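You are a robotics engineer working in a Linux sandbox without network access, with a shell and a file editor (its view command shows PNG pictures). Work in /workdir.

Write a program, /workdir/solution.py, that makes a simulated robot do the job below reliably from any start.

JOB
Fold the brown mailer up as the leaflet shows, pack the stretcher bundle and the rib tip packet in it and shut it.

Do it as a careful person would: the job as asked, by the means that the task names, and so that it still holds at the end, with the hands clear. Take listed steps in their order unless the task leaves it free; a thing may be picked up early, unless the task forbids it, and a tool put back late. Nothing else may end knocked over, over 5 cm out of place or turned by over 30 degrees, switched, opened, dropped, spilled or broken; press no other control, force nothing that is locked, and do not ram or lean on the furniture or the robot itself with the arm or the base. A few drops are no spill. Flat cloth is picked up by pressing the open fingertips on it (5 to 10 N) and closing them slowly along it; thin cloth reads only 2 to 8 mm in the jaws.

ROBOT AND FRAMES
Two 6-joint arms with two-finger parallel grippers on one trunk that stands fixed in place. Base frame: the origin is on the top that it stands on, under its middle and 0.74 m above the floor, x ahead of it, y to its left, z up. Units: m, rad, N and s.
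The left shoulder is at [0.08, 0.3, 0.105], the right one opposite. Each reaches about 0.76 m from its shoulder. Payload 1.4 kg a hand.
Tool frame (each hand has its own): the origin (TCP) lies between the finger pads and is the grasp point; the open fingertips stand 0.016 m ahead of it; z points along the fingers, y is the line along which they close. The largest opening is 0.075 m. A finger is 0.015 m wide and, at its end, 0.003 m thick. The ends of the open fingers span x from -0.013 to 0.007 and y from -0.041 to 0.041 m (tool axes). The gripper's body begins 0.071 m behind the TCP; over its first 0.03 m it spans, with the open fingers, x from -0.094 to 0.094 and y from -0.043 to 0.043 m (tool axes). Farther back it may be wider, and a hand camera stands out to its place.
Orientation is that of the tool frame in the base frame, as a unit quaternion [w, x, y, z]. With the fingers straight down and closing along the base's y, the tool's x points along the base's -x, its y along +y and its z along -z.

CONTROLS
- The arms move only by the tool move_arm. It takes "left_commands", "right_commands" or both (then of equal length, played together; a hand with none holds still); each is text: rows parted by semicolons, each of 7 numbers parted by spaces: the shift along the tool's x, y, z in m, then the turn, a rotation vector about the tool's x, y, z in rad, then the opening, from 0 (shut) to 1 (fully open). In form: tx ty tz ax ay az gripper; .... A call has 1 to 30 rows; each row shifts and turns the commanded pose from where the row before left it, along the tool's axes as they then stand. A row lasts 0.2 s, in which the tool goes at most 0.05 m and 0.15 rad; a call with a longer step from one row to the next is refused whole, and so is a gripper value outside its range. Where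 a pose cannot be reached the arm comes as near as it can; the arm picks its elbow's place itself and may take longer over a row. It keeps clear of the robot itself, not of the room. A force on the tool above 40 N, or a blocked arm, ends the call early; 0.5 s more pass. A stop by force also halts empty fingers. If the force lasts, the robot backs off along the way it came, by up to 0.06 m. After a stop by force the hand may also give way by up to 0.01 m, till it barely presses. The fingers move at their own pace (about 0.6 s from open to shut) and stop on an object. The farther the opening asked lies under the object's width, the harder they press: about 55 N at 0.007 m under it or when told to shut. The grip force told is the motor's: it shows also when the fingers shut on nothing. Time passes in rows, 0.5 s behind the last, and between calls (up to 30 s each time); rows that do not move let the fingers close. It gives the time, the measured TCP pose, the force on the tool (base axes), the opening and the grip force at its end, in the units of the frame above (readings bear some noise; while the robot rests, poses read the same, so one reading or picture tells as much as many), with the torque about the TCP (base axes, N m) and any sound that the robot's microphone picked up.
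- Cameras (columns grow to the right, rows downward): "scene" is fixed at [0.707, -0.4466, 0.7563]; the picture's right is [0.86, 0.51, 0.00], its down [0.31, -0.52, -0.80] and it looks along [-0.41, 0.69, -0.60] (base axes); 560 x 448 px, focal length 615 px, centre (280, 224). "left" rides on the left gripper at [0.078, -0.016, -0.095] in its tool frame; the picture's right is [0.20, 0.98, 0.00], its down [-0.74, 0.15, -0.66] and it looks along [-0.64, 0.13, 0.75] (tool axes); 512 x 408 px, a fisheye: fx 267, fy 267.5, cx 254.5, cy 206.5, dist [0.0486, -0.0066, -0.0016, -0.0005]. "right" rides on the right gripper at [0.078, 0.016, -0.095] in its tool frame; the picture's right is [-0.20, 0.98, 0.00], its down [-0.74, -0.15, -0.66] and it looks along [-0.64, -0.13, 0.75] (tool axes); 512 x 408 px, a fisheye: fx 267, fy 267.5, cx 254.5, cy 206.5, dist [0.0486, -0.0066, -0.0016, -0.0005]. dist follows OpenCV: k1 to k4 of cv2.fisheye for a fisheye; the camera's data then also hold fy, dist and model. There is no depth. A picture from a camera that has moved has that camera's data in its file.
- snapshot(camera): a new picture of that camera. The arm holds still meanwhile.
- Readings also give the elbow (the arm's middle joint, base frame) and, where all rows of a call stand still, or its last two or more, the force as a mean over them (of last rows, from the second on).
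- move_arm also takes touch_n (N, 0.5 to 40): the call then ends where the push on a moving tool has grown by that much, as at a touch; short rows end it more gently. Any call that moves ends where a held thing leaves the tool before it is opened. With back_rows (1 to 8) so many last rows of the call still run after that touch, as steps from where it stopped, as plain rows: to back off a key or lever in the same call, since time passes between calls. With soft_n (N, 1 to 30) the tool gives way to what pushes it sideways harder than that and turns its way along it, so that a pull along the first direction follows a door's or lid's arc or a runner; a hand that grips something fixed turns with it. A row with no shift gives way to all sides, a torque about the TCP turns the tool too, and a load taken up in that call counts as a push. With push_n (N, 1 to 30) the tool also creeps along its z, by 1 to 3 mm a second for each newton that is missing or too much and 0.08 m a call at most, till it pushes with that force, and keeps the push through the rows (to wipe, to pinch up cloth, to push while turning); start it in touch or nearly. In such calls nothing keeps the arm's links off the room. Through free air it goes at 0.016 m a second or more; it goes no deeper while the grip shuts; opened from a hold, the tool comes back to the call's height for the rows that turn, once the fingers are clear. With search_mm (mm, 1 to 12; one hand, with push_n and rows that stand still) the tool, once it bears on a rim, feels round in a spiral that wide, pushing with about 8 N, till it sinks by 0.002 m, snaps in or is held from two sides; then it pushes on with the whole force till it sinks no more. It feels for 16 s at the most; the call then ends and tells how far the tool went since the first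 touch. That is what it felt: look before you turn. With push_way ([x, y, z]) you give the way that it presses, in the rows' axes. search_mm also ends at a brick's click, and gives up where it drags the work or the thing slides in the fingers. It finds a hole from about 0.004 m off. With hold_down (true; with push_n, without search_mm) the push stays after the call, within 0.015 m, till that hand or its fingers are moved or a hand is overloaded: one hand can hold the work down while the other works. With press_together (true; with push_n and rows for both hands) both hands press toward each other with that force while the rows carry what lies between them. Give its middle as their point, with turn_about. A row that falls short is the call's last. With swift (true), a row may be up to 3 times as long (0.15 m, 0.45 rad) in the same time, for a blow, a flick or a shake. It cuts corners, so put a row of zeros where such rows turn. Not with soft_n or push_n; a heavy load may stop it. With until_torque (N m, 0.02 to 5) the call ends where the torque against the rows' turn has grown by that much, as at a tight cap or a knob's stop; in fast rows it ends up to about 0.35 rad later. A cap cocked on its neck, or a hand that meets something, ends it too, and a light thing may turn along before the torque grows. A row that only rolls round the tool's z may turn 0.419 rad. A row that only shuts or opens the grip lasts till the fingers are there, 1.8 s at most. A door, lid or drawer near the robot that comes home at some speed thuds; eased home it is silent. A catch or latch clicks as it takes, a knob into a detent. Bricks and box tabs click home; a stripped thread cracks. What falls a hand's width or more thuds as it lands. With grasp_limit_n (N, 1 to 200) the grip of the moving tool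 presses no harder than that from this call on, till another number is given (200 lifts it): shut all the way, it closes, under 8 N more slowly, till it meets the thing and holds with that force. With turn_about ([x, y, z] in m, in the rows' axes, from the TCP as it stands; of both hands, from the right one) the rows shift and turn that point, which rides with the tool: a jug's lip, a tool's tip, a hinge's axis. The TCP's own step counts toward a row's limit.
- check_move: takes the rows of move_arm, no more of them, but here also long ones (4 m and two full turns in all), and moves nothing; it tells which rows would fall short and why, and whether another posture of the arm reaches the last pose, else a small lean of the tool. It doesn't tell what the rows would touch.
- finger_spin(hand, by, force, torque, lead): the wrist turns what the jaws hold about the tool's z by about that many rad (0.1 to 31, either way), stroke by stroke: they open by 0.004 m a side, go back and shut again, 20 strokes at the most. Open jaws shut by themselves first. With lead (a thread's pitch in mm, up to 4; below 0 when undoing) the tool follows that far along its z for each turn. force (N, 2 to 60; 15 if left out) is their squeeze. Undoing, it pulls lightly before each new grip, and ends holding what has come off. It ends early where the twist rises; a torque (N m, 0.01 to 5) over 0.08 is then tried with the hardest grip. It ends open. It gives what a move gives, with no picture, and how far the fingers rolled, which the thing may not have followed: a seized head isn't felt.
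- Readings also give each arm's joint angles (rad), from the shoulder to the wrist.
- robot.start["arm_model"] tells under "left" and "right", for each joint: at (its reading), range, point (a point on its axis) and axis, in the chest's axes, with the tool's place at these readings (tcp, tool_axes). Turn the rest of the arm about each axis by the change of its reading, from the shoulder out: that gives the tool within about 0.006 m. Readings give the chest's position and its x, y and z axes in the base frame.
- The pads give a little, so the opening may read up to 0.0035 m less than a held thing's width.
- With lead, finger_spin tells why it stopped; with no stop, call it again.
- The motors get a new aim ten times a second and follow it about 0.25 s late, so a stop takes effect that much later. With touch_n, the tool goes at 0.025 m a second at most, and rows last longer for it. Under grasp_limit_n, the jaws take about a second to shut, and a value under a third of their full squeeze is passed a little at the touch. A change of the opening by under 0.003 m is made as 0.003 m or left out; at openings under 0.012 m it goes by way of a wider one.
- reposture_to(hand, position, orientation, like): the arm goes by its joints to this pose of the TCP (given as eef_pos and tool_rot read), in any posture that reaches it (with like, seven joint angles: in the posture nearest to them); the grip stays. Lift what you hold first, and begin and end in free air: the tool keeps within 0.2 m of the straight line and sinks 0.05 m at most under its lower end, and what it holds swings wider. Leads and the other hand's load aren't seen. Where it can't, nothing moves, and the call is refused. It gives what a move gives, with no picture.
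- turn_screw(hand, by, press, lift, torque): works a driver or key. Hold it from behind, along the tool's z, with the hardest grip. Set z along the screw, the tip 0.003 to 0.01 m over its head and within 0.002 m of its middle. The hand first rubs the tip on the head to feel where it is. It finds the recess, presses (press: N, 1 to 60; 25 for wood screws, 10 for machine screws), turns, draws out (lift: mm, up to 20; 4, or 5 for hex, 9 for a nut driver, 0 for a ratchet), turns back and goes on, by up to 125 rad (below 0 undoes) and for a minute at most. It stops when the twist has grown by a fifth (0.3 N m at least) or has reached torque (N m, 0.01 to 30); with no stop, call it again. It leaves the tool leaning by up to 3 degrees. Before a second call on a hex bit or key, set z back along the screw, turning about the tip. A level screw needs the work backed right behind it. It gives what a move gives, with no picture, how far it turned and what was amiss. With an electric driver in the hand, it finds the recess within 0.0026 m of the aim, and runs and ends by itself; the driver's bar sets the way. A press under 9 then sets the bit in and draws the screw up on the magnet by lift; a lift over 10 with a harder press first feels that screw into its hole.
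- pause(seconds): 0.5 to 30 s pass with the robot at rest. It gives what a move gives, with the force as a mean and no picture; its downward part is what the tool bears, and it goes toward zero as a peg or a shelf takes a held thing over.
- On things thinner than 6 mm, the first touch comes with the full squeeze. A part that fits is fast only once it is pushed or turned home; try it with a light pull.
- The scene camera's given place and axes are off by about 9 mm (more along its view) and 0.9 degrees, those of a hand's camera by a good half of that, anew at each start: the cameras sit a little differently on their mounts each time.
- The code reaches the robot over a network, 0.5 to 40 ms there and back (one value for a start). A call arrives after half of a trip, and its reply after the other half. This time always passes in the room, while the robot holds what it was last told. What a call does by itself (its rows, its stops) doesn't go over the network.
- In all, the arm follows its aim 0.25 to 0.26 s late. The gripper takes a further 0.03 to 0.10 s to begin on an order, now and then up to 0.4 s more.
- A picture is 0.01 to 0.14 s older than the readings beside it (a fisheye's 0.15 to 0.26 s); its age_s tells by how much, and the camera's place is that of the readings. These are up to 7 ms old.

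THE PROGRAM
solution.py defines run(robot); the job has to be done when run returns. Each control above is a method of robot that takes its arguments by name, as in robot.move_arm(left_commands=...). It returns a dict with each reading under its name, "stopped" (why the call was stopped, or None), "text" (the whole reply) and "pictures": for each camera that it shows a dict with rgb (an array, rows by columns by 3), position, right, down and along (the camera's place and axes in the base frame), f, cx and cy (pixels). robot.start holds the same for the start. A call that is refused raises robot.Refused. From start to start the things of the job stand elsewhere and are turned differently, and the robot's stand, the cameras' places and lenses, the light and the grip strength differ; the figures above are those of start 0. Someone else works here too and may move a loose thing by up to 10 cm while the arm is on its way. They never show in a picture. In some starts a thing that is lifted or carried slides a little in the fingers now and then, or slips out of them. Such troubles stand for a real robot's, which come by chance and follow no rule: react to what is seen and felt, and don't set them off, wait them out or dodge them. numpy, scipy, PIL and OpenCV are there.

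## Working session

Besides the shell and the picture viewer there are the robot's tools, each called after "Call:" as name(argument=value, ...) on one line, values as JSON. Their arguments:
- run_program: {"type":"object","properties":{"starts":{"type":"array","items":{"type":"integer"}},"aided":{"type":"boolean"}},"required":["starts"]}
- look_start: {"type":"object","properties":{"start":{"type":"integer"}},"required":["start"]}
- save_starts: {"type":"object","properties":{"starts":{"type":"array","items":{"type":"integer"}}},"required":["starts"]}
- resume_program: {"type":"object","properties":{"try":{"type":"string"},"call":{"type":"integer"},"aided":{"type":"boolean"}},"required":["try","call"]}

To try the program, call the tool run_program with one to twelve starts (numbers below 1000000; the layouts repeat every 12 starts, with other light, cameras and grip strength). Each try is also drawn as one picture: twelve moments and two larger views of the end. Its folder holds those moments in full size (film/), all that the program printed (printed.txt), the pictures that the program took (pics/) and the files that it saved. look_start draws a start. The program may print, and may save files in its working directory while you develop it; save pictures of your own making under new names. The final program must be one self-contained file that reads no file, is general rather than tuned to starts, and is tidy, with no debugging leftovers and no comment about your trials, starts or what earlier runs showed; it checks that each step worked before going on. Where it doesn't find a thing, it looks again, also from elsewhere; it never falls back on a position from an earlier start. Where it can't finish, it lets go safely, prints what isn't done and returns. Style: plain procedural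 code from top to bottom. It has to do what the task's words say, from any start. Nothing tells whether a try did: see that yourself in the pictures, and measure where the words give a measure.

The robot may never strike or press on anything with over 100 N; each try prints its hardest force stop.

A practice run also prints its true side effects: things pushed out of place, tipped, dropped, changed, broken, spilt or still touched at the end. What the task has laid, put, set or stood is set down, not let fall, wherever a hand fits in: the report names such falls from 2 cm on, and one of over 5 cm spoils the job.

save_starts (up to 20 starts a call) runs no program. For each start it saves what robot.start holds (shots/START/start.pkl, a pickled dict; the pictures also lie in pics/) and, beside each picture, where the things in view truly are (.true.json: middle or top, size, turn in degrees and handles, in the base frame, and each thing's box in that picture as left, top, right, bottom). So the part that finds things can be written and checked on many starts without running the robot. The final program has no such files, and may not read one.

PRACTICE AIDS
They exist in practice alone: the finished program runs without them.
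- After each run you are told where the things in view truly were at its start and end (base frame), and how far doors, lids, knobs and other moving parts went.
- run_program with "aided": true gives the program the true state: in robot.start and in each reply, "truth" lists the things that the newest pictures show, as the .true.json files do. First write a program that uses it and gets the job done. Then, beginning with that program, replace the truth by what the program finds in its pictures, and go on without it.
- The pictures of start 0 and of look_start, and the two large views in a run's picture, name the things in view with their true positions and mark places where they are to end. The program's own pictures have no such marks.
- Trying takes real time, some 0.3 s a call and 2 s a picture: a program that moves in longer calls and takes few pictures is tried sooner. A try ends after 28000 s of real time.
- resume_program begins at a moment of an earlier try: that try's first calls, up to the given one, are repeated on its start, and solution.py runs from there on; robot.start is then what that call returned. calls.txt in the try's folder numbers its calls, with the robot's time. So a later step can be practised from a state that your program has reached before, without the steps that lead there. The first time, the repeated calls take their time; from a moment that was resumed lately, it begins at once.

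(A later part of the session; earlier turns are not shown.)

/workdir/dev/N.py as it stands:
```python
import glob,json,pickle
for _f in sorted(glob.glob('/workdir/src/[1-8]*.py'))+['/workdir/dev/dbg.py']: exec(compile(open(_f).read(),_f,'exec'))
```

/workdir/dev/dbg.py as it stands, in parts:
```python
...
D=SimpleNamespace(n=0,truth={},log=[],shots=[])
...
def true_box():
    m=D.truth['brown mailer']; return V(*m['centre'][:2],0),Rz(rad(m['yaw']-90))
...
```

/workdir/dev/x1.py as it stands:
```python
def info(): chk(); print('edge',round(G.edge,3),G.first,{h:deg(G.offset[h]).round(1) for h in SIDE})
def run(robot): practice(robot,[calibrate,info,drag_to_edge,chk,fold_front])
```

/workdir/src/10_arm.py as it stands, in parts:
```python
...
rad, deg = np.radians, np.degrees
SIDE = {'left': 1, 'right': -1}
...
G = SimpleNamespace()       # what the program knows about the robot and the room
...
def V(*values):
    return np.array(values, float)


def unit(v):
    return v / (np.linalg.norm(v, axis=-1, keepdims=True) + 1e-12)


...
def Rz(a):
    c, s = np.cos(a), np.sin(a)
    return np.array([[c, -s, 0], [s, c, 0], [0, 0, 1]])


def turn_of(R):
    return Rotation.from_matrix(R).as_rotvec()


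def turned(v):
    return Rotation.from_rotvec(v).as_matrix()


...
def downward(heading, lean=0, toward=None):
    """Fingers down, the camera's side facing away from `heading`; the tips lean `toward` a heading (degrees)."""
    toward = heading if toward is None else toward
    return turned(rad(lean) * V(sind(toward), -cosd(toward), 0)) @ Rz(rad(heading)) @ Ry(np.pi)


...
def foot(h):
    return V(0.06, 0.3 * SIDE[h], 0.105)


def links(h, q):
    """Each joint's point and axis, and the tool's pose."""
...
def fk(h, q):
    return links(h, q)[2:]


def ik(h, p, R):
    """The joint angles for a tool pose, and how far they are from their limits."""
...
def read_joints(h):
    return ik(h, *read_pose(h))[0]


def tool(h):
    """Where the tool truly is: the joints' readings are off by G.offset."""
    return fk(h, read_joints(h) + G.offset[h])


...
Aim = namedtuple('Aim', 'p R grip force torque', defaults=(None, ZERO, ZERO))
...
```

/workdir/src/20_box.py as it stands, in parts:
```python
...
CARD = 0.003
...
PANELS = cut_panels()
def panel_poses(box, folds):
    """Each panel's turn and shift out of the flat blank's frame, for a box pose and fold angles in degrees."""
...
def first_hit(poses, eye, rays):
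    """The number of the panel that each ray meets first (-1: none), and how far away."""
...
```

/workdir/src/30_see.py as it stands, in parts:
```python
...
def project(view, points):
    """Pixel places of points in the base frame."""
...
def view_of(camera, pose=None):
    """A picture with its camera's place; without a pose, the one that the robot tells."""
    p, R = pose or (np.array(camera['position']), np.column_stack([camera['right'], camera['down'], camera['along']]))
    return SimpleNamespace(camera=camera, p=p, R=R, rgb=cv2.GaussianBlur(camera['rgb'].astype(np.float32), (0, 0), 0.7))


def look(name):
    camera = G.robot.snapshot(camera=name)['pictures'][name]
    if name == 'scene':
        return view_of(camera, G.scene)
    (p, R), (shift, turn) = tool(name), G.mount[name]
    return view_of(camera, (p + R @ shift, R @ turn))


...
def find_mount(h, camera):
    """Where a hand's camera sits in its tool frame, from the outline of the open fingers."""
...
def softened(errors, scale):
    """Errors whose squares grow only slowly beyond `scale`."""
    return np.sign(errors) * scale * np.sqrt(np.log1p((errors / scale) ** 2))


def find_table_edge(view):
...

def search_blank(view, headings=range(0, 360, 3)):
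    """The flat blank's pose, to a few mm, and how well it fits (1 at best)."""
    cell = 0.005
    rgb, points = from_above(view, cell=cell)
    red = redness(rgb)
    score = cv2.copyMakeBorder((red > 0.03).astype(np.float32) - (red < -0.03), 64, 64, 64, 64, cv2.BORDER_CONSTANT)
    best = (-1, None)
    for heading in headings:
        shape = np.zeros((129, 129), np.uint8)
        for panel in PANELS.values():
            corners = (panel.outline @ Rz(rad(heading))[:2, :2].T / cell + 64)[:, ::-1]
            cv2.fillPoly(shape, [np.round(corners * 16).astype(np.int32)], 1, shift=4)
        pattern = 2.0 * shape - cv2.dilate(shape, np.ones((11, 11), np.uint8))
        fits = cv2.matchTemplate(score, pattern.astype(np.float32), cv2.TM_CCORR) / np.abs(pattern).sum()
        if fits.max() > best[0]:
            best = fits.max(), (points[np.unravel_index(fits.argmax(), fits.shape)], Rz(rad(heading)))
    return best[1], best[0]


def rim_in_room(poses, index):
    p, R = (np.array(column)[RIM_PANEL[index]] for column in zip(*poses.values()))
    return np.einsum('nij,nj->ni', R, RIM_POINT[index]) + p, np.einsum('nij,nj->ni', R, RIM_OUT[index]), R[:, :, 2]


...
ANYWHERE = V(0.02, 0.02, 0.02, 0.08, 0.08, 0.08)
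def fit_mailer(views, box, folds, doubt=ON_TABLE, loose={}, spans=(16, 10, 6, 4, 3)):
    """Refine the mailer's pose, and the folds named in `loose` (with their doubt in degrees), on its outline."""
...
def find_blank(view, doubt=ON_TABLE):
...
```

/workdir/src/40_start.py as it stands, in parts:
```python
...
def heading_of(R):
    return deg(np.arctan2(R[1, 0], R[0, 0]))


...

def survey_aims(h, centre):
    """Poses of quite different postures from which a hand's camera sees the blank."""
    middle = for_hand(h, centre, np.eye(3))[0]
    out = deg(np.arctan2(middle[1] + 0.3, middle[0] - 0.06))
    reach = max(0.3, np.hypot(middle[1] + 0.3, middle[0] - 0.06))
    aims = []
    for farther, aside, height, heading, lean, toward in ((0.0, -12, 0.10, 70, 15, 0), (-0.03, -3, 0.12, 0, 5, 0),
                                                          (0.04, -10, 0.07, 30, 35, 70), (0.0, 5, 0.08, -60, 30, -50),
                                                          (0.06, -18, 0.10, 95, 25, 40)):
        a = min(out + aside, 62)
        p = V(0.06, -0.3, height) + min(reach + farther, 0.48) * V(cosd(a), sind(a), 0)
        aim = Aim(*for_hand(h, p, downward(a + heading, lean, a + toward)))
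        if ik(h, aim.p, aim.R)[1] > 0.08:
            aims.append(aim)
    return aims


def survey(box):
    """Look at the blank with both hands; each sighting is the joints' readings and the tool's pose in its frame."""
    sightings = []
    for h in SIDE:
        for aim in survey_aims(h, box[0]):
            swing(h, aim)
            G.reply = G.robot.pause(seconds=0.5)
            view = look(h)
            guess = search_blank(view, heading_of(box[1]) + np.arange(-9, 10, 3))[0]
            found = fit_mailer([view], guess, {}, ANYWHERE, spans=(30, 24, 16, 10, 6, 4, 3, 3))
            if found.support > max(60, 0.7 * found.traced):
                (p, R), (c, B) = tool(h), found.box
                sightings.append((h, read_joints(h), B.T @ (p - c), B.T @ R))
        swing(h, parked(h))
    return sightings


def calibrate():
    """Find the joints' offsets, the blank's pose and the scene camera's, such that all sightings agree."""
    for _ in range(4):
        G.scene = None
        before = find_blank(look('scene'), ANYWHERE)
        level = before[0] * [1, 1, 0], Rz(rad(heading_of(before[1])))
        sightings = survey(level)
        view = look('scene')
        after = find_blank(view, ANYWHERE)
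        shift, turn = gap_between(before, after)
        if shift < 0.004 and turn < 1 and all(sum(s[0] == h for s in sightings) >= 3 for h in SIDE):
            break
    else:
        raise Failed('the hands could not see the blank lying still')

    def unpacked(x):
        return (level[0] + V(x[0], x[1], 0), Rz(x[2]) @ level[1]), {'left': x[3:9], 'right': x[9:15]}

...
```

Call:
run_program(starts=[1], aided=true)

```text
start 1: the program ran to its end; ended at 287 s after 142 calls; force stops 0; side effects: none; picture: runs/017_start1/film.png
truly, at the start (base frame, m): brown mailer middle [0.209, -0.174, 0.002], turned 92.0 degrees; stretcher bundle middle [0.059, 0.146, 0.018], turned -179.0 degrees; brown mailer inside top [0.205, -0.174, 0.003], turned 92.0 degrees; rib tip packet middle [0.202, 0.144, 0.019], turned 92.0 degrees; brown mailer left front ear middle [0.298, -0.292, 0.002], turned to -0.0 degrees (shut 90.0, open 0.0); brown mailer front wall middle [0.294, -0.171, 0.002], turned to -0.0 degrees (shut 90.0, open 0.0); brown mailer left outer wall middle [0.214, -0.306, 0.002], turned to -0.0 degrees (shut 90.0, open 0.0); brown mailer left wall top middle [0.215, -0.341, 0.002], turned to 0.0 degrees (shut 90.0, open 0.0); brown mailer left inner wall middle [0.216, -0.375, 0.002], turned to 0.0 degrees (shut 90.0, open 0.0); brown mailer left back ear middle [0.129, -0.298, 0.002], turned to 0.0 degrees (shut 90.0, open 0.0); brown mailer right front ear middle [0.289, -0.05, 0.002], turned to -0.0 degrees (shut 90.0, open 0.0); brown mailer back wall middle [0.124, -0.177, 0.002], turned to -0.0 degrees (shut 90.0, open 0.0); brown mailer right outer wall middle [0.205, -0.041, 0.002], turned to -0.0 degrees (shut 90.0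, open 0.0); goods board middle [0.104, 0.146, 0.005], turned 89.0 degrees; brown mailer right inner wall middle [0.202, 0.028, 0.002], turned to 0.0 degrees (shut 90.0, open 0.0); brown mailer left lid wing middle [0.044, -0.292, 0.002], turned to 0.0 degrees (shut 90.0, open 0.0)
truly, at the end (base frame, m): brown mailer middle [0.209, -0.174, 0.002], turned 92.0 degrees; stretcher bundle middle [0.059, 0.146, 0.018], turned -179.0 degrees; brown mailer inside top [0.205, -0.174, 0.003], turned 92.0 degrees; rib tip packet middle [0.202, 0.144, 0.019], turned 92.0 degrees; brown mailer left inner wall middle [0.216, -0.375, 0.002], turned to 0.0 degrees (shut 90.0, open 0.0); brown mailer left wall top middle [0.215, -0.341, 0.002], turned to 0.0 degrees (shut 90.0, open 0.0); brown mailer left outer wall middle [0.214, -0.306, 0.002], turned to -0.0 degrees (shut 90.0, open 0.0); brown mailer left front ear middle [0.298, -0.292, 0.002], turned to -0.0 degrees (shut 90.0, open 0.0); brown mailer left back ear middle [0.129, -0.298, 0.002], turned to 0.0 degrees (shut 90.0, open 0.0); brown mailer left lid wing middle [0.044, -0.292, 0.002], turned to 0.0 degrees (shut 90.0, open 0.0); brown mailer front wall middle [0.294, -0.171, 0.002], turned to -0.0 degrees (shut 90.0, open 0.0); brown mailer back wall middle [0.124, -0.177, 0.002], turned to -0.0 degrees (shut 90.0, open 0.0); brown mailer lid middle [0.04, -0.18, 0.002], turned to -0.0 degrees (shut 90.0, open 0.0); goods board middle [0.104, 0.146, 0.005], turned 89.0 degrees
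truly, parts that move: brown mailer left front ear turns from 90 (shut) to 0 (open) degrees: -0 at the start, -0 to -0 on the way, -0 at the end; brown mailer front wall turns from 90 (shut) to 0 (open) degrees: -0 at the start, -0 to -0 on the way, -0 at the end; brown mailer left outer wall turns from 90 (shut) to 0 (open) degrees: -0 at the start, -0 to -0 on the way, -0 at the end; brown mailer left wall top turns from 90 (shut) to 0 (open) degrees: 0 at the start, 0 to 0 on the way, 0 at the end; brown mailer left inner wall turns from 90 (shut) to 0 (open) degrees: 0 at the start, 0 to 0 on the way, 0 at the end; brown mailer left back ear turns from 90 (shut) to 0 (open) degrees: 0 at the start, 0 to 0 on the way, 0 at the end; brown mailer right front ear turns from 90 (shut) to 0 (open) degrees: -0 at the start, -0 to -0 on the way, -0 at the end; brown mailer back wall turns from 90 (shut) to 0 (open) degrees: -0 at the start, -0 to -0 on the way, -0 at the end
Traceback (most recent call last):
  File "solution.py", line 788, in practice
    D.tag=getattr(step,'__name__',''); step()
                                       ~~~~^^
  File "solution.py", line 629, in calibrate
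    raise Failed('the hands could not see the blank lying still')
<run_path>.Failed: the hands could not see the blank lying still

142 FAILED box 209,-174,2 th 2 tilt 0 | | l tip [ 59 692 112] err [ 5  1 -3] 0deg w75.1 | r tip [  20 -344  116] err [2 1 1] 1deg w75.1
```

```bash
cd /workdir/dev && cat >> N.py <<'EOF'
def load(run): return pickle.load(open('/workdir/runs/%s/log.pkl'%run,'rb'))
def restore(s):
    G.__dict__.update(s['state']); G.aim={h:Aim(*a) for h,a in G.aim.items()}; D.truth=s['truth']; n=s['name']
    if n=='scene': return view_of(s['camera'],G.scene)
    (p,R),(sh,t)=tool(n),G.mount[n]; return view_of(s['camera'],(p+R@sh,R@t))
def overlay(view,box,folds,scale=1,col=(255,0,255),im=None):
    if im is None: im=cv2.resize(view.camera['rgb'],None,fx=scale,fy=scale,interpolation=cv2.INTER_CUBIC)
    for k,(p,R) in panel_poses(box,folds).items():
        o=PANELS[k].outline; pts=np.vstack([np.linspace(a,b,12) for a,b in zip(o,np.roll(o,-1,0))])
        uv=(project(view,np.column_stack([pts,np.full(len(pts),CARD/2)])@R.T+p)+0.5)*scale-0.5
        for a,b in zip(uv[:-1],uv[1:]):
            if max(np.abs(a).max(),np.abs(b).max())<700*scale: cv2.line(im,tuple((a*16).astype(int)),tuple((b*16).astype(int)),col,1,cv2.LINE_AA,4)
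    return im
def sheet(ims,cols,path='/workdir/pics/m.png',size=None):
    H,W=size or ims[0].shape[:2]; ims=[cv2.resize(i,(W,H),interpolation=cv2.INTER_AREA) for i in ims]
    ims=ims+[ims[0]*0+255]*(-len(ims)%cols); cv2.imwrite(path,np.vstack([np.hstack(ims[i:i+cols]) for i in range(0,len(ims),cols)])[...,::-1])
EOF
cat > u2.py <<'EOF'
from N import *
import sys
S=load(sys.argv[1])['shots']; ims=[]
for s in S[:11]:
    v=restore(s); tb=true_box()
    g,q=search_blank(v) if s['name']=='scene' else search_blank(v,heading_of(tb[1])+np.arange(-9,10,3))
    f=fit_mailer([v],g,{},ANYWHERE,spans=(8,6,4,3,2) if s['name']=='scene' else (30, 24, 16, 10, 6, 4, 3, 3))
    print(s['n'],s['name'],round(q,2),f.support,f.traced,((g[0]-tb[0])*1000).round(),((f.box[0]-tb[0])*1000).round(1),deg(turn_of(f.box[1]@tb[1].T)).round(1)); ims.append(overlay(v,f.box,{}))
sheet(ims,4,size=(255,320))
EOF
python3 u2.py 017_start1
```

```text
3 scene 0.8 236 248 [-14. -16.   0.] [-6.2 -6.2  8.6] [-0.3  0.2  0.6]
7 left 0.5 135 157 [-14. -26.   0.] [-5.2 -7.4 11.2] [-2.3  0.6  2.4]
10 left 0.59 157 161 [  1. -56.   0.] [ -1.5 -15.2   9.5] [-0.4  1.8  0.6]
13 left 0.38 8 10 [321.  79.   0.] [325.9  72.5   3. ] [0.6 0.7 3. ]
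16 left 0.48 78 97 [  1. -86.   0.] [  9.1 -73.4  17.4] [  5.7   1.3 -10.1]
22 right 0.56 12 12 [186. 804.   0.] [182.7 804.5   2.9] [ 0.   1.1 -3.7]
25 right 0.51 8 14 [361. 384.   0.] [340.8 393.9 -14.2] [ 2.5 -1.   2.5]
28 right 0.56 4 7 [181. 789.   0.] [174.7 789.1  16.2] [ 0.9  4.  -2.7]
31 right 0.53 10 17 [241.  49.   0.] [235.5  62.7   7.9] [-2.5  1.9 11.1]
34 right 0.52 4 4 [176. 814.   0.] [175.8 814.8   4.2] [-0.6  0.6 -3.1]
37 scene 0.8 239 250 [-14. -16.   0.] [-6.4 -6.6  8.3] [-0.3  0.2  0.6]
```

View /workdir/pics/m.png

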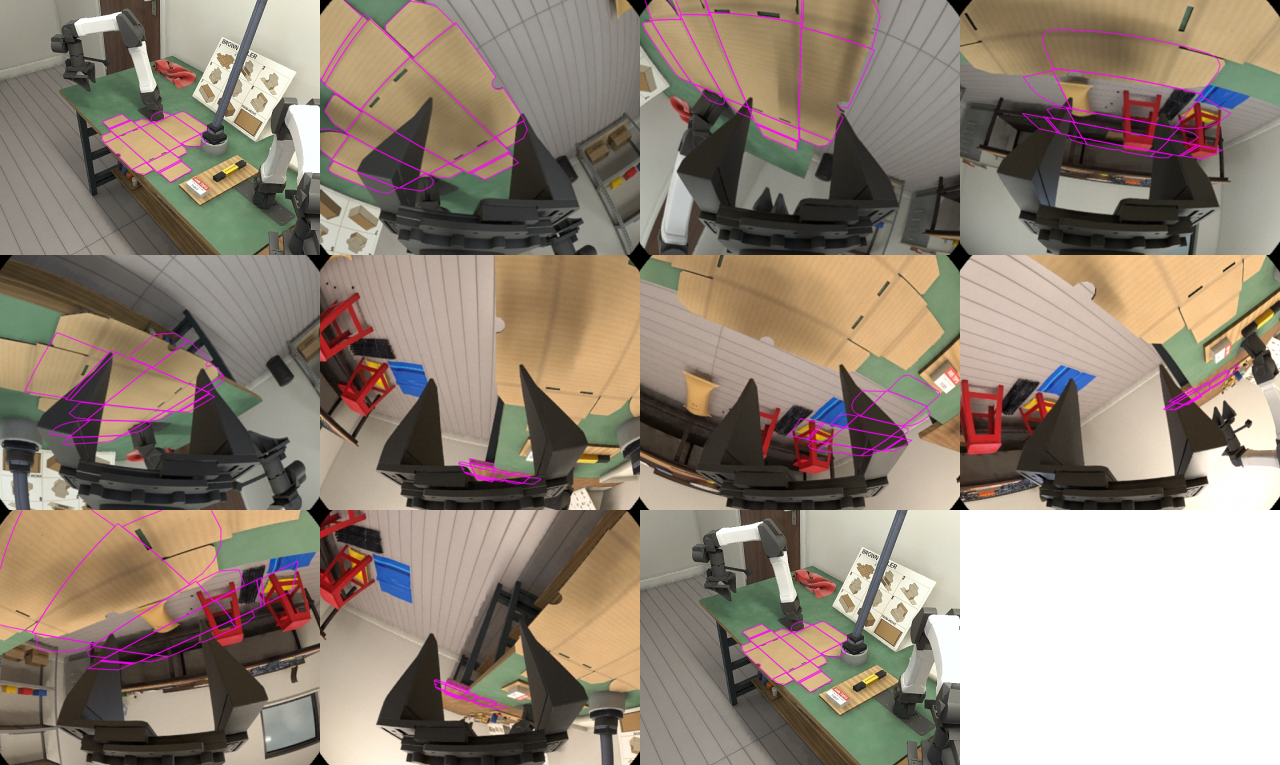

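```bash
cd /workdir/src && python3 - <<'EOF'
s=open('40_start.py').read()
a=s.index('def survey_aims'); b=s.index('def survey(box)')
s=s[:a]+'''def in_sight(h, aim, points):
    """Which points a hand's camera would show from an aim, clear of its own gripper."""
    shift, turn = G.mount[h]
    view = SimpleNamespace(camera=G.robot.start['pictures'][h], p=aim.p + aim.R @ shift, R=aim.R @ turn)
    u, v = project(view, points).T
    return (np.abs(u - 256) < 235) & (v > 15) & (v < 300) & ((v < 200) | (np.abs(u - 256) < 70) | (np.abs(u - 256) > 160))


def survey_aims(h, box, count=4):
    """Poses from which a hand's camera sees much of the blank's outline, in postures as unlike as can be."""
    points, out, _ = rim_in_room(panel_poses(box, {}), slice(None))
    beside = points + 0.005 * out
    outline = points[(first_hit(panel_poses(box, {}), box[0] + Z, unit(beside - box[0] - Z))[0] < 0)
                     & (beside[:, 0] < G.edge - 0.02)]
    random, found = np.random.default_rng(0), []
    for _ in range(1500):
        p = V(random.uniform(0.19, 0.38), box[0][1] + random.uniform(-0.2, 0.2), random.uniform(0.08, 0.14))
        aim = Aim(p, downward(random.uniform(0, 360), random.uniform(0, 35), random.uniform(0, 360)))
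        q, room = ik(h, aim.p, aim.R)
        joints, axes, _, _ = links(h, q)
        apart = [np.linalg.norm((point - foot(g))[:2]) for g in SIDE for point in (p, joints[4], p + aim.R @ G.mount[h][0])]
        if room > 0.12 and min(apart) > 0.17 and joints[4, 0] > 0.17 and abs(q[0]) < 1.15:
            effect = np.hstack([np.cross(axes, p - joints) / 0.0015, axes / 0.007])
            found.append((in_sight(h, aim, outline).sum(), aim, effect @ effect.T))
    found = sorted(found, key=lambda f: -f[0])[:max(count, len(found) // 3)]
    known, aims = np.eye(6), []
    while found and len(aims) < count:
        _, aim, gain = found.pop(int(np.argmax([np.linalg.slogdet(known + f[2])[1] - sum(
            1 / (0.1 + np.linalg.norm(turn_of(f[1].R.T @ a.R))) for a in aims) for f in found])))
        known = known + gain
        aims.append(aim)
    return aims


'''+s[b:]
s=s.replace("survey_aims(h, box[0])","survey_aims(h, box)")
s=s.replace("""        before = find_blank(look('scene'), ANYWHERE)
""","""        view = look('scene')
        before, G.edge = find_blank(view, ANYWHERE), find_table_edge(view)
""")
s=s.replace("guess = search_blank(view, heading_of(box[1]) + np.arange(-9, 10, 3))[0]","guess = search_blank(view, heading_of(box[1]) + np.arange(-9, 10, 3), box[0])[0]")
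open('40_start.py','w').write(s)
s=open('30_see.py').read()
s=s.replace("def search_blank(view, headings=range(0, 360, 3)):","def search_blank(view, headings=range(0, 360, 3), near=None):")
s=s.replace("""        if fits.max() > best[0]:""","""        if near is not None:
            fits[np.linalg.norm(points - near, axis=-1) > 0.08] = -1
        if fits.max() > best[0]:""").replace("best = (-1, None)","best = (-2, None)")
open('30_see.py','w').write(s)
EOF
cd ../dev && cat > u3.py <<'EOF'
from N import *
import time
for s in (0,1,3,5):
    S=pickle.load(open('../shots/%d/start.pkl'%s,'rb')); G.reply=S; G.robot=SimpleNamespace(start=S)
    v=view_of(S['pictures']['scene']); b=find_blank(v,ANYWHERE); G.edge=find_table_edge(v); b=(b[0]*[1,1,0],Rz(rad(heading_of(b[1]))))
    G.mount={h:find_mount(h,S['pictures'][h]) for h in SIDE}
    for h in SIDE:
        t=time.time(); A=survey_aims(h,b); print(s,h,'%.1f'%(time.time()-t),[deg(ik(h,a.p,a.R)[0]).round().astype(int).tolist() for a in A])
EOF
python3 u3.py && ./mk dev/x1.py
```

```text
0 left 0.3 [[46, 20, 87, 73, 90, -51], [31, 25, 91, 67, 65, 92], [52, 1, 126, 59, 124, -111], [59, 15, 83, 81, 99, 58]]
0 right 0.2 [[57, 29, 75, 48, 84, -72], [57, 37, 68, 69, 57, 94], [64, -3, 116, 39, 95, 14], [64, 20, 90, 66, 87, -105]]
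1 left 0.2 [[61, 24, 84, 59, 85, -109], [63, 34, 76, 44, 66, 45], [38, 8, 100, 65, 71, 94], [62, 28, 78, 74, 90, -21]]
1 right 0.2 [[60, 20, 89, 66, 89, -81], [38, 38, 74, 79, 64, 67], [-4, 12, 100, 76, 119, 107], [7, 18, 102, 79, 108, -52]]
3 left 0.3 [[21, 21, 85, 78, 83, 82], [50, 8, 107, 72, 123, -87], [16, 19, 85, 81, 58, -74], [-14, -5, 123, 70, 56, 108]]
3 right 0.2 [[60, 30, 76, 61, 90, -58], [58, 30, 71, 71, 71, 50], [64, 45, 50, 63, 78, -109], [61, 7, 104, 43, 79, 12]]
5 left 0.3 [[50, 22, 84, 65, 81, -94], [11, 1, 121, 73, 64, 39], [64, 33, 66, 80, 98, -10], [-12, 5, 110, 68, 81, 106]]
5 right 0.2 [[51, 15, 93, 43, 81, -77], [24, 28, 90, 79, 64, 72], [59, 7, 94, 78, 92, 9], [56, 5, 114, 30, 73, 50]]
```

Call:
run_program(starts=[1], aided=true)

```text
start 1: the program ran to its end; ended at 156 s after 67 calls; force stops 0; side effects: none; picture: runs/018_start1/film.png
truly, at the start (base frame, m): brown mailer middle [0.209, -0.174, 0.002], turned 92.0 degrees; stretcher bundle middle [0.059, 0.146, 0.018], turned -179.0 degrees; brown mailer inside top [0.205, -0.174, 0.003], turned 92.0 degrees; rib tip packet middle [0.202, 0.144, 0.019], turned 92.0 degrees; brown mailer left front ear middle [0.298, -0.292, 0.002], turned to -0.0 degrees (shut 90.0, open 0.0); brown mailer front wall middle [0.294, -0.171, 0.002], turned to -0.0 degrees (shut 90.0, open 0.0); brown mailer left outer wall middle [0.214, -0.306, 0.002], turned to -0.0 degrees (shut 90.0, open 0.0); brown mailer left wall top middle [0.215, -0.341, 0.002], turned to 0.0 degrees (shut 90.0, open 0.0); brown mailer left inner wall middle [0.216, -0.375, 0.002], turned to 0.0 degrees (shut 90.0, open 0.0); brown mailer left back ear middle [0.129, -0.298, 0.002], turned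 to 0.0 degrees (shut 90.0, open 0.0); brown mailer right front ear middle [0.289, -0.05, 0.002], turned to -0.0 degrees (shut 90.0, open 0.0); brown mailer back wall middle [0.124, -0.177, 0.002], turned to -0.0 degrees (shut 90.0, open 0.0); brown mailer right outer wall middle [0.205, -0.041, 0.002], turned to -0.0 degrees (shut 90.0, open 0.0); goods board middle [0.104, 0.146, 0.005], turned 89.0 degrees; brown mailer right inner wall middle [0.202, 0.028, 0.002], turned to 0.0 degrees (shut 90.0, open 0.0); brown mailer left lid wing middle [0.044, -0.292, 0.002], turned to 0.0 degrees (shut 90.0, open 0.0)
truly, at the end (base frame, m): brown mailer middle [0.244, -0.166, 0.002], turned 94.0 degrees; stretcher bundle middle [0.059, 0.146, 0.018], turned -179.0 degrees; brown mailer inside top [0.24, -0.166, 0.003], turned 94.0 degrees; rib tip packet middle [0.202, 0.144, 0.019], turned 92.0 degrees; brown mailer left inner wall middle [0.258, -0.367, 0.002], turned to 0.0 degrees (shut 90.0, open 0.0); brown mailer left wall top middle [0.256, -0.333, 0.002], turned to 0.0 degrees (shut 90.0, open 0.0); brown mailer left outer wall middle [0.253, -0.298, 0.002], turned to -0.0 degrees (shut 90.0, open 0.0); brown mailer left back ear middle [0.168, -0.293, 0.002], turned to 0.0 degrees (shut 90.0, open 0.0); brown mailer left front ear middle [0.336, -0.281, 0.002], turned to -0.0 degrees (shut 90.0, open 0.0); brown mailer left lid wing middle [0.082, -0.291, 0.002], turned to 0.0 degrees (shut 90.0, open 0.0); brown mailer back wall middle [0.158, -0.172, 0.002], turned to 0.0 degrees (shut 90.0, open 0.0); brown mailer front wall middle [0.329, -0.16, 0.002], turned to 0.1 degrees (shut 90.0, open 0.0); brown mailer lid middle [0.075, -0.178, 0.002], turned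 to 0.0 degrees (shut 90.0, open 0.0); goods board middle [0.104, 0.146, 0.005], turned 89.0 degrees; brown mailer tuck flap middle [-0.005, -0.184, 0.002], turned to -0.0 degrees (shut 90.0, open 0.0)
truly, parts that move: brown mailer left front ear turns from 90 (shut) to 0 (open) degrees: -0 at the start, -0 to -0 on the way, -0 at the end; brown mailer front wall turns from 90 (shut) to 0 (open) degrees: -0 at the start, -0 to 0.1 on the way, 0.1 at the end; brown mailer left outer wall turns from 90 (shut) to 0 (open) degrees: -0 at the start, -0 to -0 on the way, -0 at the end; brown mailer left wall top turns from 90 (shut) to 0 (open) degrees: 0 at the start, 0 to 0 on the way, 0 at the end; brown mailer left inner wall turns from 90 (shut) to 0 (open) degrees: 0 at the start, 0 to 0 on the way, 0 at the end; brown mailer left back ear turns from 90 (shut) to 0 (open) degrees: 0 at the start, 0 to 0 on the way, 0 at the end; brown mailer right front ear turns from 90 (shut) to 0 (open) degrees: -0 at the start, -0 to -0 on the way, 0 at the end; brown mailer back wall turns from 90 (shut) to 0 (open) degrees: -0 at the start, -0 to 0.1 on the way, 0 at the end
32 == calibrate done box 209,-174,2 th 2 tilt 0 |
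   est err mm [-10.7  -1.9   0. ] deg [ 0.   0.  -0.7]
edge 0.3 left {'left': array([ 0.9,  1.3, -0.5,  0.8,  1.2, -2.7]), 'right': array([ 0.4, -1.3,  2.2,  0. ,  0.4, -2.3])}
32 == info done box 209,-174,2 th 2 tilt 0 |
drag 0.071 41.7
36 dragged box 233,-170,2 th 2 tilt 0 | | r tip [-44  29   6] err [-31 -22   2] 8deg w74.5
drag 0.049 41.6
43 dragged box 238,-168,2 th 2 tilt 0 | | r tip [-52  25   5] err [-25 -21   0] 7deg w74.5
drag 0.045 41.3
50 dragged box 240,-167,2 th 3 tilt 0 | | r tip [-53  25   4] err [-23 -20   0] 6deg w74.5
drag 0.043 40.8
57 dragged box 242,-167,2 th 3 tilt 0 | | r tip [-54  24   4] err [-21 -21   0] 7deg w74.5
drag 0.041 40.3
64 dragged box 244,-166,2 th 4 tilt 0 | | r tip [-54  26   3] err [-17 -18  -1] 5deg w74.8
Traceback (most recent call last):
  File "solution.py", line 808, in practice
    D.tag=getattr(step,'__name__',''); step()
                                       ~~~~^^
  File "solution.py", line 725, in drag_to_edge
    raise Failed('the blank could not be brought to the edge of the table')
<run_path>.Failed: the blank could not be brought to the edge of the table

67 FAILED box 244,-166,2 th 4 tilt 0 | | l tip [ 42 685 113] err [1 1 1] 0deg w75.1 | r tip [ -32 -351  114] err [-2  0 -1] 1deg w75.1
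```

```bash
cd /workdir/dev && cat > u4.py <<'EOF'
from N import *
L=load('018_start1')
for e in L['log']:
    if 32<e['n']<46:
        r=e['r']; m=e['truth']['brown mailer']; c=e['command']['right']
        print(e['n'],np.round(r['right_eef_pos'],3),((c[0]-r['right_eef_pos'])*1000).round(),r['right_contact_force'],r['right_moment'],m['centre'],m['yaw'])
ims=[]
for s in L['shots'][:10]:
    v=restore(s); tb=true_box()
    g,q=search_blank(v) if s['name']=='scene' else search_blank(v,heading_of(tb[1])+np.arange(-9,10,3),tb[0])
    f=fit_mailer([v],g,{},ANYWHERE,spans=(8,6,4,3,2) if s['name']=='scene' else (30, 24, 16, 10, 6, 4, 3, 3))
    print(s['n'],s['name'],round(q,2),f.support,f.traced,((f.box[0]-tb[0])*1000).round(1),deg(turn_of(f.box[1]@tb[1].T)).round(1),(f.doubt[:3]*1000).round(1)); ims.append(overlay(v,f.box,{}))
s=L['shots'][-1]; v=restore(s); ims.append(overlay(v,true_box(),{}))
sheet(ims[1:9],4,size=(255,320))
EOF
python3 u4.py; cat e4.py | head -30; grep -n "drag\|box" ../runs/010_start5/printed.txt | head -8
```

```text
33 [ 0.162 -0.114  0.082] [ 1. -2.  1.] [2.6, 2.7, 0.5] [0.07, 0.04, 0.01] [0.209, -0.174, 0.002] 92.0
34 [ 0.163 -0.113  0.02 ] [ 2. -4. -8.] [1.2, 1.2, 10.5] [0.26, 0.23, -0.05] [0.209, -0.174, 0.002] 92.0
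35 [ 0.178 -0.135  0.022] [ 21.  15. -11.] [-6.3, -1.6, 10.2] [0.04, -0.34, -0.13] [0.221, -0.174, 0.002] 92.0
36 [ 0.195 -0.13   0.022] [ 27.  24. -14.] [-6.0, -4.0, 9.1] [-0.03, -0.25, -0.13] [0.233, -0.17, 0.002] 92.0
37 [ 0.2   -0.122  0.078] [2. 0. 5.] [0.6, 0.7, -2.5] [0.05, -0.03, 0.06] [0.234, -0.17, 0.002] 92.0
38 [ 0.244 -0.526  0.133] [ 2. -1. -1.] [-3.0, 5.7, -3.2] [-0.09, 0.02, 0.0] [0.234, -0.17, 0.002] 92.0
40 [ 0.188 -0.113  0.083] [ 0. -1. -0.] [2.2, 2.0, 1.7] [-0.04, 0.08, 0.01] [0.234, -0.17, 0.002] 92.0
41 [ 0.188 -0.112  0.02 ] [ 1. -2. -9.] [0.6, -3.1, 6.7] [0.25, 0.26, -0.01] [0.234, -0.17, 0.002] 92.0
42 [ 0.187 -0.132  0.021] [ 11.  12. -11.] [-0.9, 0.4, 8.0] [-0.08, -0.14, -0.14] [0.236, -0.169, 0.002] 92.0
43 [ 0.192 -0.132  0.021] [ 21.  23. -12.] [-7.9, -5.2, 9.6] [-0.03, -0.32, -0.17] [0.238, -0.168, 0.002] 92.0
44 [ 0.199 -0.123  0.078] [3. 1. 4.] [0.2, -0.4, -2.1] [0.07, 0.04, -0.04] [0.238, -0.168, 0.002] 92.0
45 [ 0.244 -0.524  0.133] [ 3. -2. -1.] [-1.4, 1.6, -2.1] [-0.08, -0.05, 0.02] [0.238, -0.168, 0.002] 92.0
3 scene 0.8 235 247 [-6.2 -6.2  8.6] [-0.3  0.2  0.6] [1.6 2.2 2.2]
7 left 0.58 171 191 [-2.2 -7.4 11. ] [-2.3  0.6  2.8] [0.3 0.2 0.3]
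10 left 0.45 81 93 [-10.   -7.2  13.9] [-1.4  1.9  2. ] [0.5 0.6 0.4]
13 left 0.24 66 97 [10.5 -5.  13.2] [-2.3  3.3  3.3] [0.6 0.3 3.2]
16 left 0.56 112 140 [-0.7 -5.5  8.2] [-1.5  0.4  2.5] [0.2 0.2 0.4]
21 right 0.38 88 114 [-13.3   9.4   4. ] [ 0.4 -0.3 -3.1] [0.5 0.5 2.1]
24 right 0.56 119 144 [-12.2   8.4   4.1] [ 0.   1.9 -3.6] [0.2 0.2 0.3]
27 right 0.16 76 87 [12.  -0.1 -7.1] [-0.1 -2.6 -3.2] [1.3 0.8 2.1]
30 right 0.47 129 156 [ 8.6  4.3 -4.7] [-0.2 -1.4 -3.3] [0.2 0.2 0.4]
32 scene 0.8 235 247 [-6.2 -6.1  8.7] [-0.3  0.1  0.6] [1.6 2.2 2.2]
def run(robot):
    init(robot); mounts(); G.box=box_truth(); l,r='left','right'
    try:
        jump(l,V(0.25,0.5,0.12),D(40)); jump(l,*W(l,(20,60,60),D(0)))
        locate(l)
        via(l,[W(l,(20,60,15),D(0),0),W(l,(20,60,-17),D(0))],step=0.01); st(l)
        up=1; R=SC(90,25,up); pt=LOW(up)
        jump(r,*W(r,(85,-175,50),R,pt=pt)); locate(r)
        via(r,[W(r,(85,-158,12),R,pt=pt)],step=0.02); locate(r,(16,10,6,4,3)); print(tipat(r,pt))
        for y,z in ((-158,4),(-158,-2),(-158,-6),(-150,-6),(-144,-6),(-138,-6),(-130,-6),(-120,-6),(-110,-4),(-100,-2)):
            via(r,[W(r,(85,y,z),R,pt=pt)],step=0.003); angles('%s %s'%(tipat(r,pt),G.last['right_contact_force']))
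            if y in(-144,-130,-100): snap(r)
        for z in (10,20,30,40,0):
            via(r,[W(r,(85,-100,z),R,pt=pt)],step=0.005); angles('%s %s'%(tipat(r,pt),G.last['right_contact_force']))
        snap('scene'); snap(r); snap(l)
        save_state('state.pkl')
    finally: dump()
2:3  l tip [-38.6   8.7   2.8] F [2.3, -0.8, 13.8] box [0.166, 0.118, 0.002] 87.0 0 
3:4  l tip [ 59.2 -15.2   1.6] F [-5.7, 2.8, 5.2] box [0.242, 0.09, 0.002] 86.0 0 
4:5  l tip [ 75.1 -24.9  54.5] F [-0.2, 0.6, -2.8] box [0.245, 0.088, 0.002] 86.0 0 
6:8  l tip [-20.9  47.6   1.6] F [1.2, -3.1, 19.5] box [0.245, 0.088, 0.002] 86.0 0 
8:11  [ 103.  -164.9  -19.6] [-1.6, -1.6, 2.4] box [0.245, 0.088, 0.002] 86.0 0 
9:12  [ 96.7 -78.7 -25.1] [-2.4, -2.5, 1.8] box [0.245, 0.088, 0.002] 86.0 0 
10:14 0 [ 95.1 -78.5  -9.9] [-1.0, -0.7, -4.5] box [0.245, 0.088, 0.002] 86.0 0 lfe=11
11:15 10 [ 94.6 -78.9  -2.5] [0.0, -0.6, -3.5] box [0.245, 0.088, 0.002] 86.0 0 fw=1 lfe=18
```

View /workdir/pics/m.png

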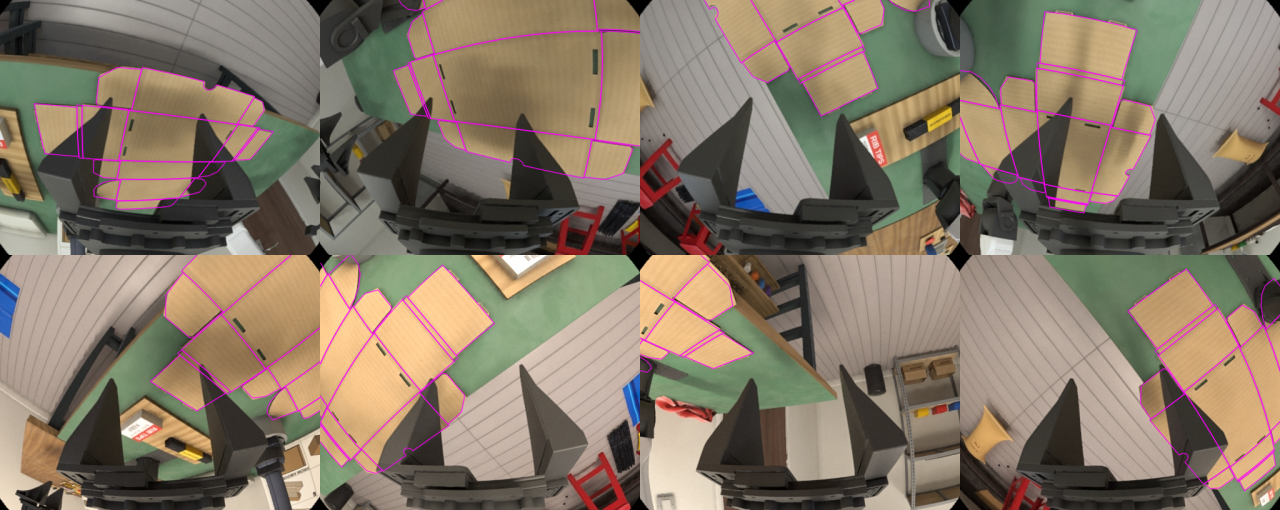

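```bash
cd /workdir/dev && cat > u5.py <<'EOF'
from N import *
import sys
def sights(run,lo,hi):
    out=[]
    for s in load(run)['shots']:
        if s['name']=='scene' or not lo<=s['n']<=hi: continue
        v=restore(s); tb=true_box(); h=s['name']
        g,q=search_blank(v,heading_of(tb[1])+np.arange(-9,10,3),tb[0])
        f=fit_mailer([v],g,{},ANYWHERE,spans=(30, 24, 16, 10, 6, 4, 3, 3)); (p,R),(c,B)=tool(h),f.box
        out.append((h,read_joints(h),B.T@(p-c),B.T@R,f.doubt))
    return out,tb
S,tb=sights('018_start1',0,32)
for fixed,sp,sr,mnt in ((1,0.0015,0.007,0),(0,0.0015,0.007,0),(0,0.0015,0.007,1),(1,0.0015,0.007,1),(0,0.003,0.007,0),(0,0.001,0.015,0)):
    def errors(x,raw=False):
        c,B=tb[0]+V(x[0],x[1],0),Rz(x[2])@tb[1]; off={'left':x[3:9],'right':x[9:15]}; M={'left':x[15:21],'right':x[21:27]}
        found=[x[:3]/(0.0002 if fixed else 0.02),x[3:15]/0.035,x[15:]/np.tile([0.001]*3+[0.004]*3,2)/(1 if mnt else 0.01)]; R_=[]
        for h,q,point,axes,d in S:
            p,R=fk(h,q+off[h]); p=p+R@M[h][:3]; R=R@turned(M[h][3:]); e=(c+B@point-p),turn_of(B@axes@R.T); R_.append(np.r_[e[0]*1000,deg(e[1])])
            found+=[softened(e[0]/sp,3),softened(e[1]/sr,3)]
        return np.array(R_) if raw else np.concatenate(found)
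    r=least_squares(errors,np.zeros(27),x_scale=0.01); x=r.x; sd=np.sqrt(np.diag(np.linalg.inv(r.jac.T@r.jac)))
    print(fixed,sp,sr,mnt,'cost %.1f'%r.cost,'box',(x[:2]*1000).round(1),deg(x[2]).round(2),'sd',(sd[:2]*1000).round(1),deg(x[3:15]).round(1))
    if sp==0.0015 and not mnt: print(errors(x,True).round(1))
EOF
python3 u5.py
```

```text
1 0.0015 0.007 0 cost 63.1 box [-0.1  0. ] -0.0 sd [0.2 0.2] [-0.2  1.9 -1.6  1.3  1.2 -3.3  0.3  0.8 -0.8  0.6  0.5 -3.1]
[[  0.5  -0.5  -0.1   0.2   0.4  -0. ]
 [  1.2   3.3  -2.5  -0.    0.1   0. ]
 [-10.2  -5.8   2.6   0.7  -2.7  -0.6]
 [  0.3  -0.3   0.5  -0.5  -0.1   0.6]
 [  3.4  -7.4  -4.9   0.4   0.7  -0.3]
 [ -0.3  -1.6   1.1  -0.4  -1.4   0.4]
 [  3.1   7.2   0.3   0.    0.5   0.1]
 [ -0.2   2.2   1.1  -0.   -0.2  -0. ]]
0 0.0015 0.007 0 cost 50.1 box [-10.2  -2. ] -0.92 sd [1.7 1.6] [ 0.9  1.6 -1.1  1.2  1.3 -3.1  0.3 -1.3  2.2  0.   0.4 -2.3]
[[  0.3  -0.5  -0.1   0.2   0.3  -0. ]
 [  1.5   3.2  -2.8  -0.1   0.    0.1]
 [-10.5  -5.2   3.    0.6  -2.8  -0.5]
 [ -0.2  -0.2   0.4  -0.5  -0.1   0.6]
 [  1.6  -0.9  -3.8   0.6   0.4  -0.4]
 [ -0.8   0.3  -1.1  -0.   -1.9   0.4]
 [  0.7   2.3   2.3   0.    0.6   0. ]
 [ -1.3  -0.5   1.8   0.1  -0.3  -0.1]]
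0 0.0015 0.007 1 cost 45.8 box [-9.3 -1.9] -0.93 sd [1.8 1.6] [ 0.9  1.6 -1.2  1.2  1.3 -3.1  0.2 -1.   2.   0.   0.4 -2.3]
1 0.0015 0.007 1 cost 57.5 box [-0.1  0. ] -0.0 sd [0.2 0.2] [-0.2  1.9 -1.5  1.3  1.3 -3.2  0.3  0.9 -0.7  0.5  0.5 -3.1]
0 0.003 0.007 0 cost 33.1 box [-8.9 -0. ] -0.51 sd [2.7 2.4] [ 0.8  0.9 -0.2  0.8  1.4 -2.7  0.6 -0.8  1.6  0.1  0.4 -2.4]
0 0.001 0.015 0 cost 50.9 box [-10.5  -3.6] -1.26 sd [1.3 1.3] [ 0.9  2.2 -2.2  1.7  1.  -3.6  0.  -1.2  2.2  0.4  0.7 -2. ]
```

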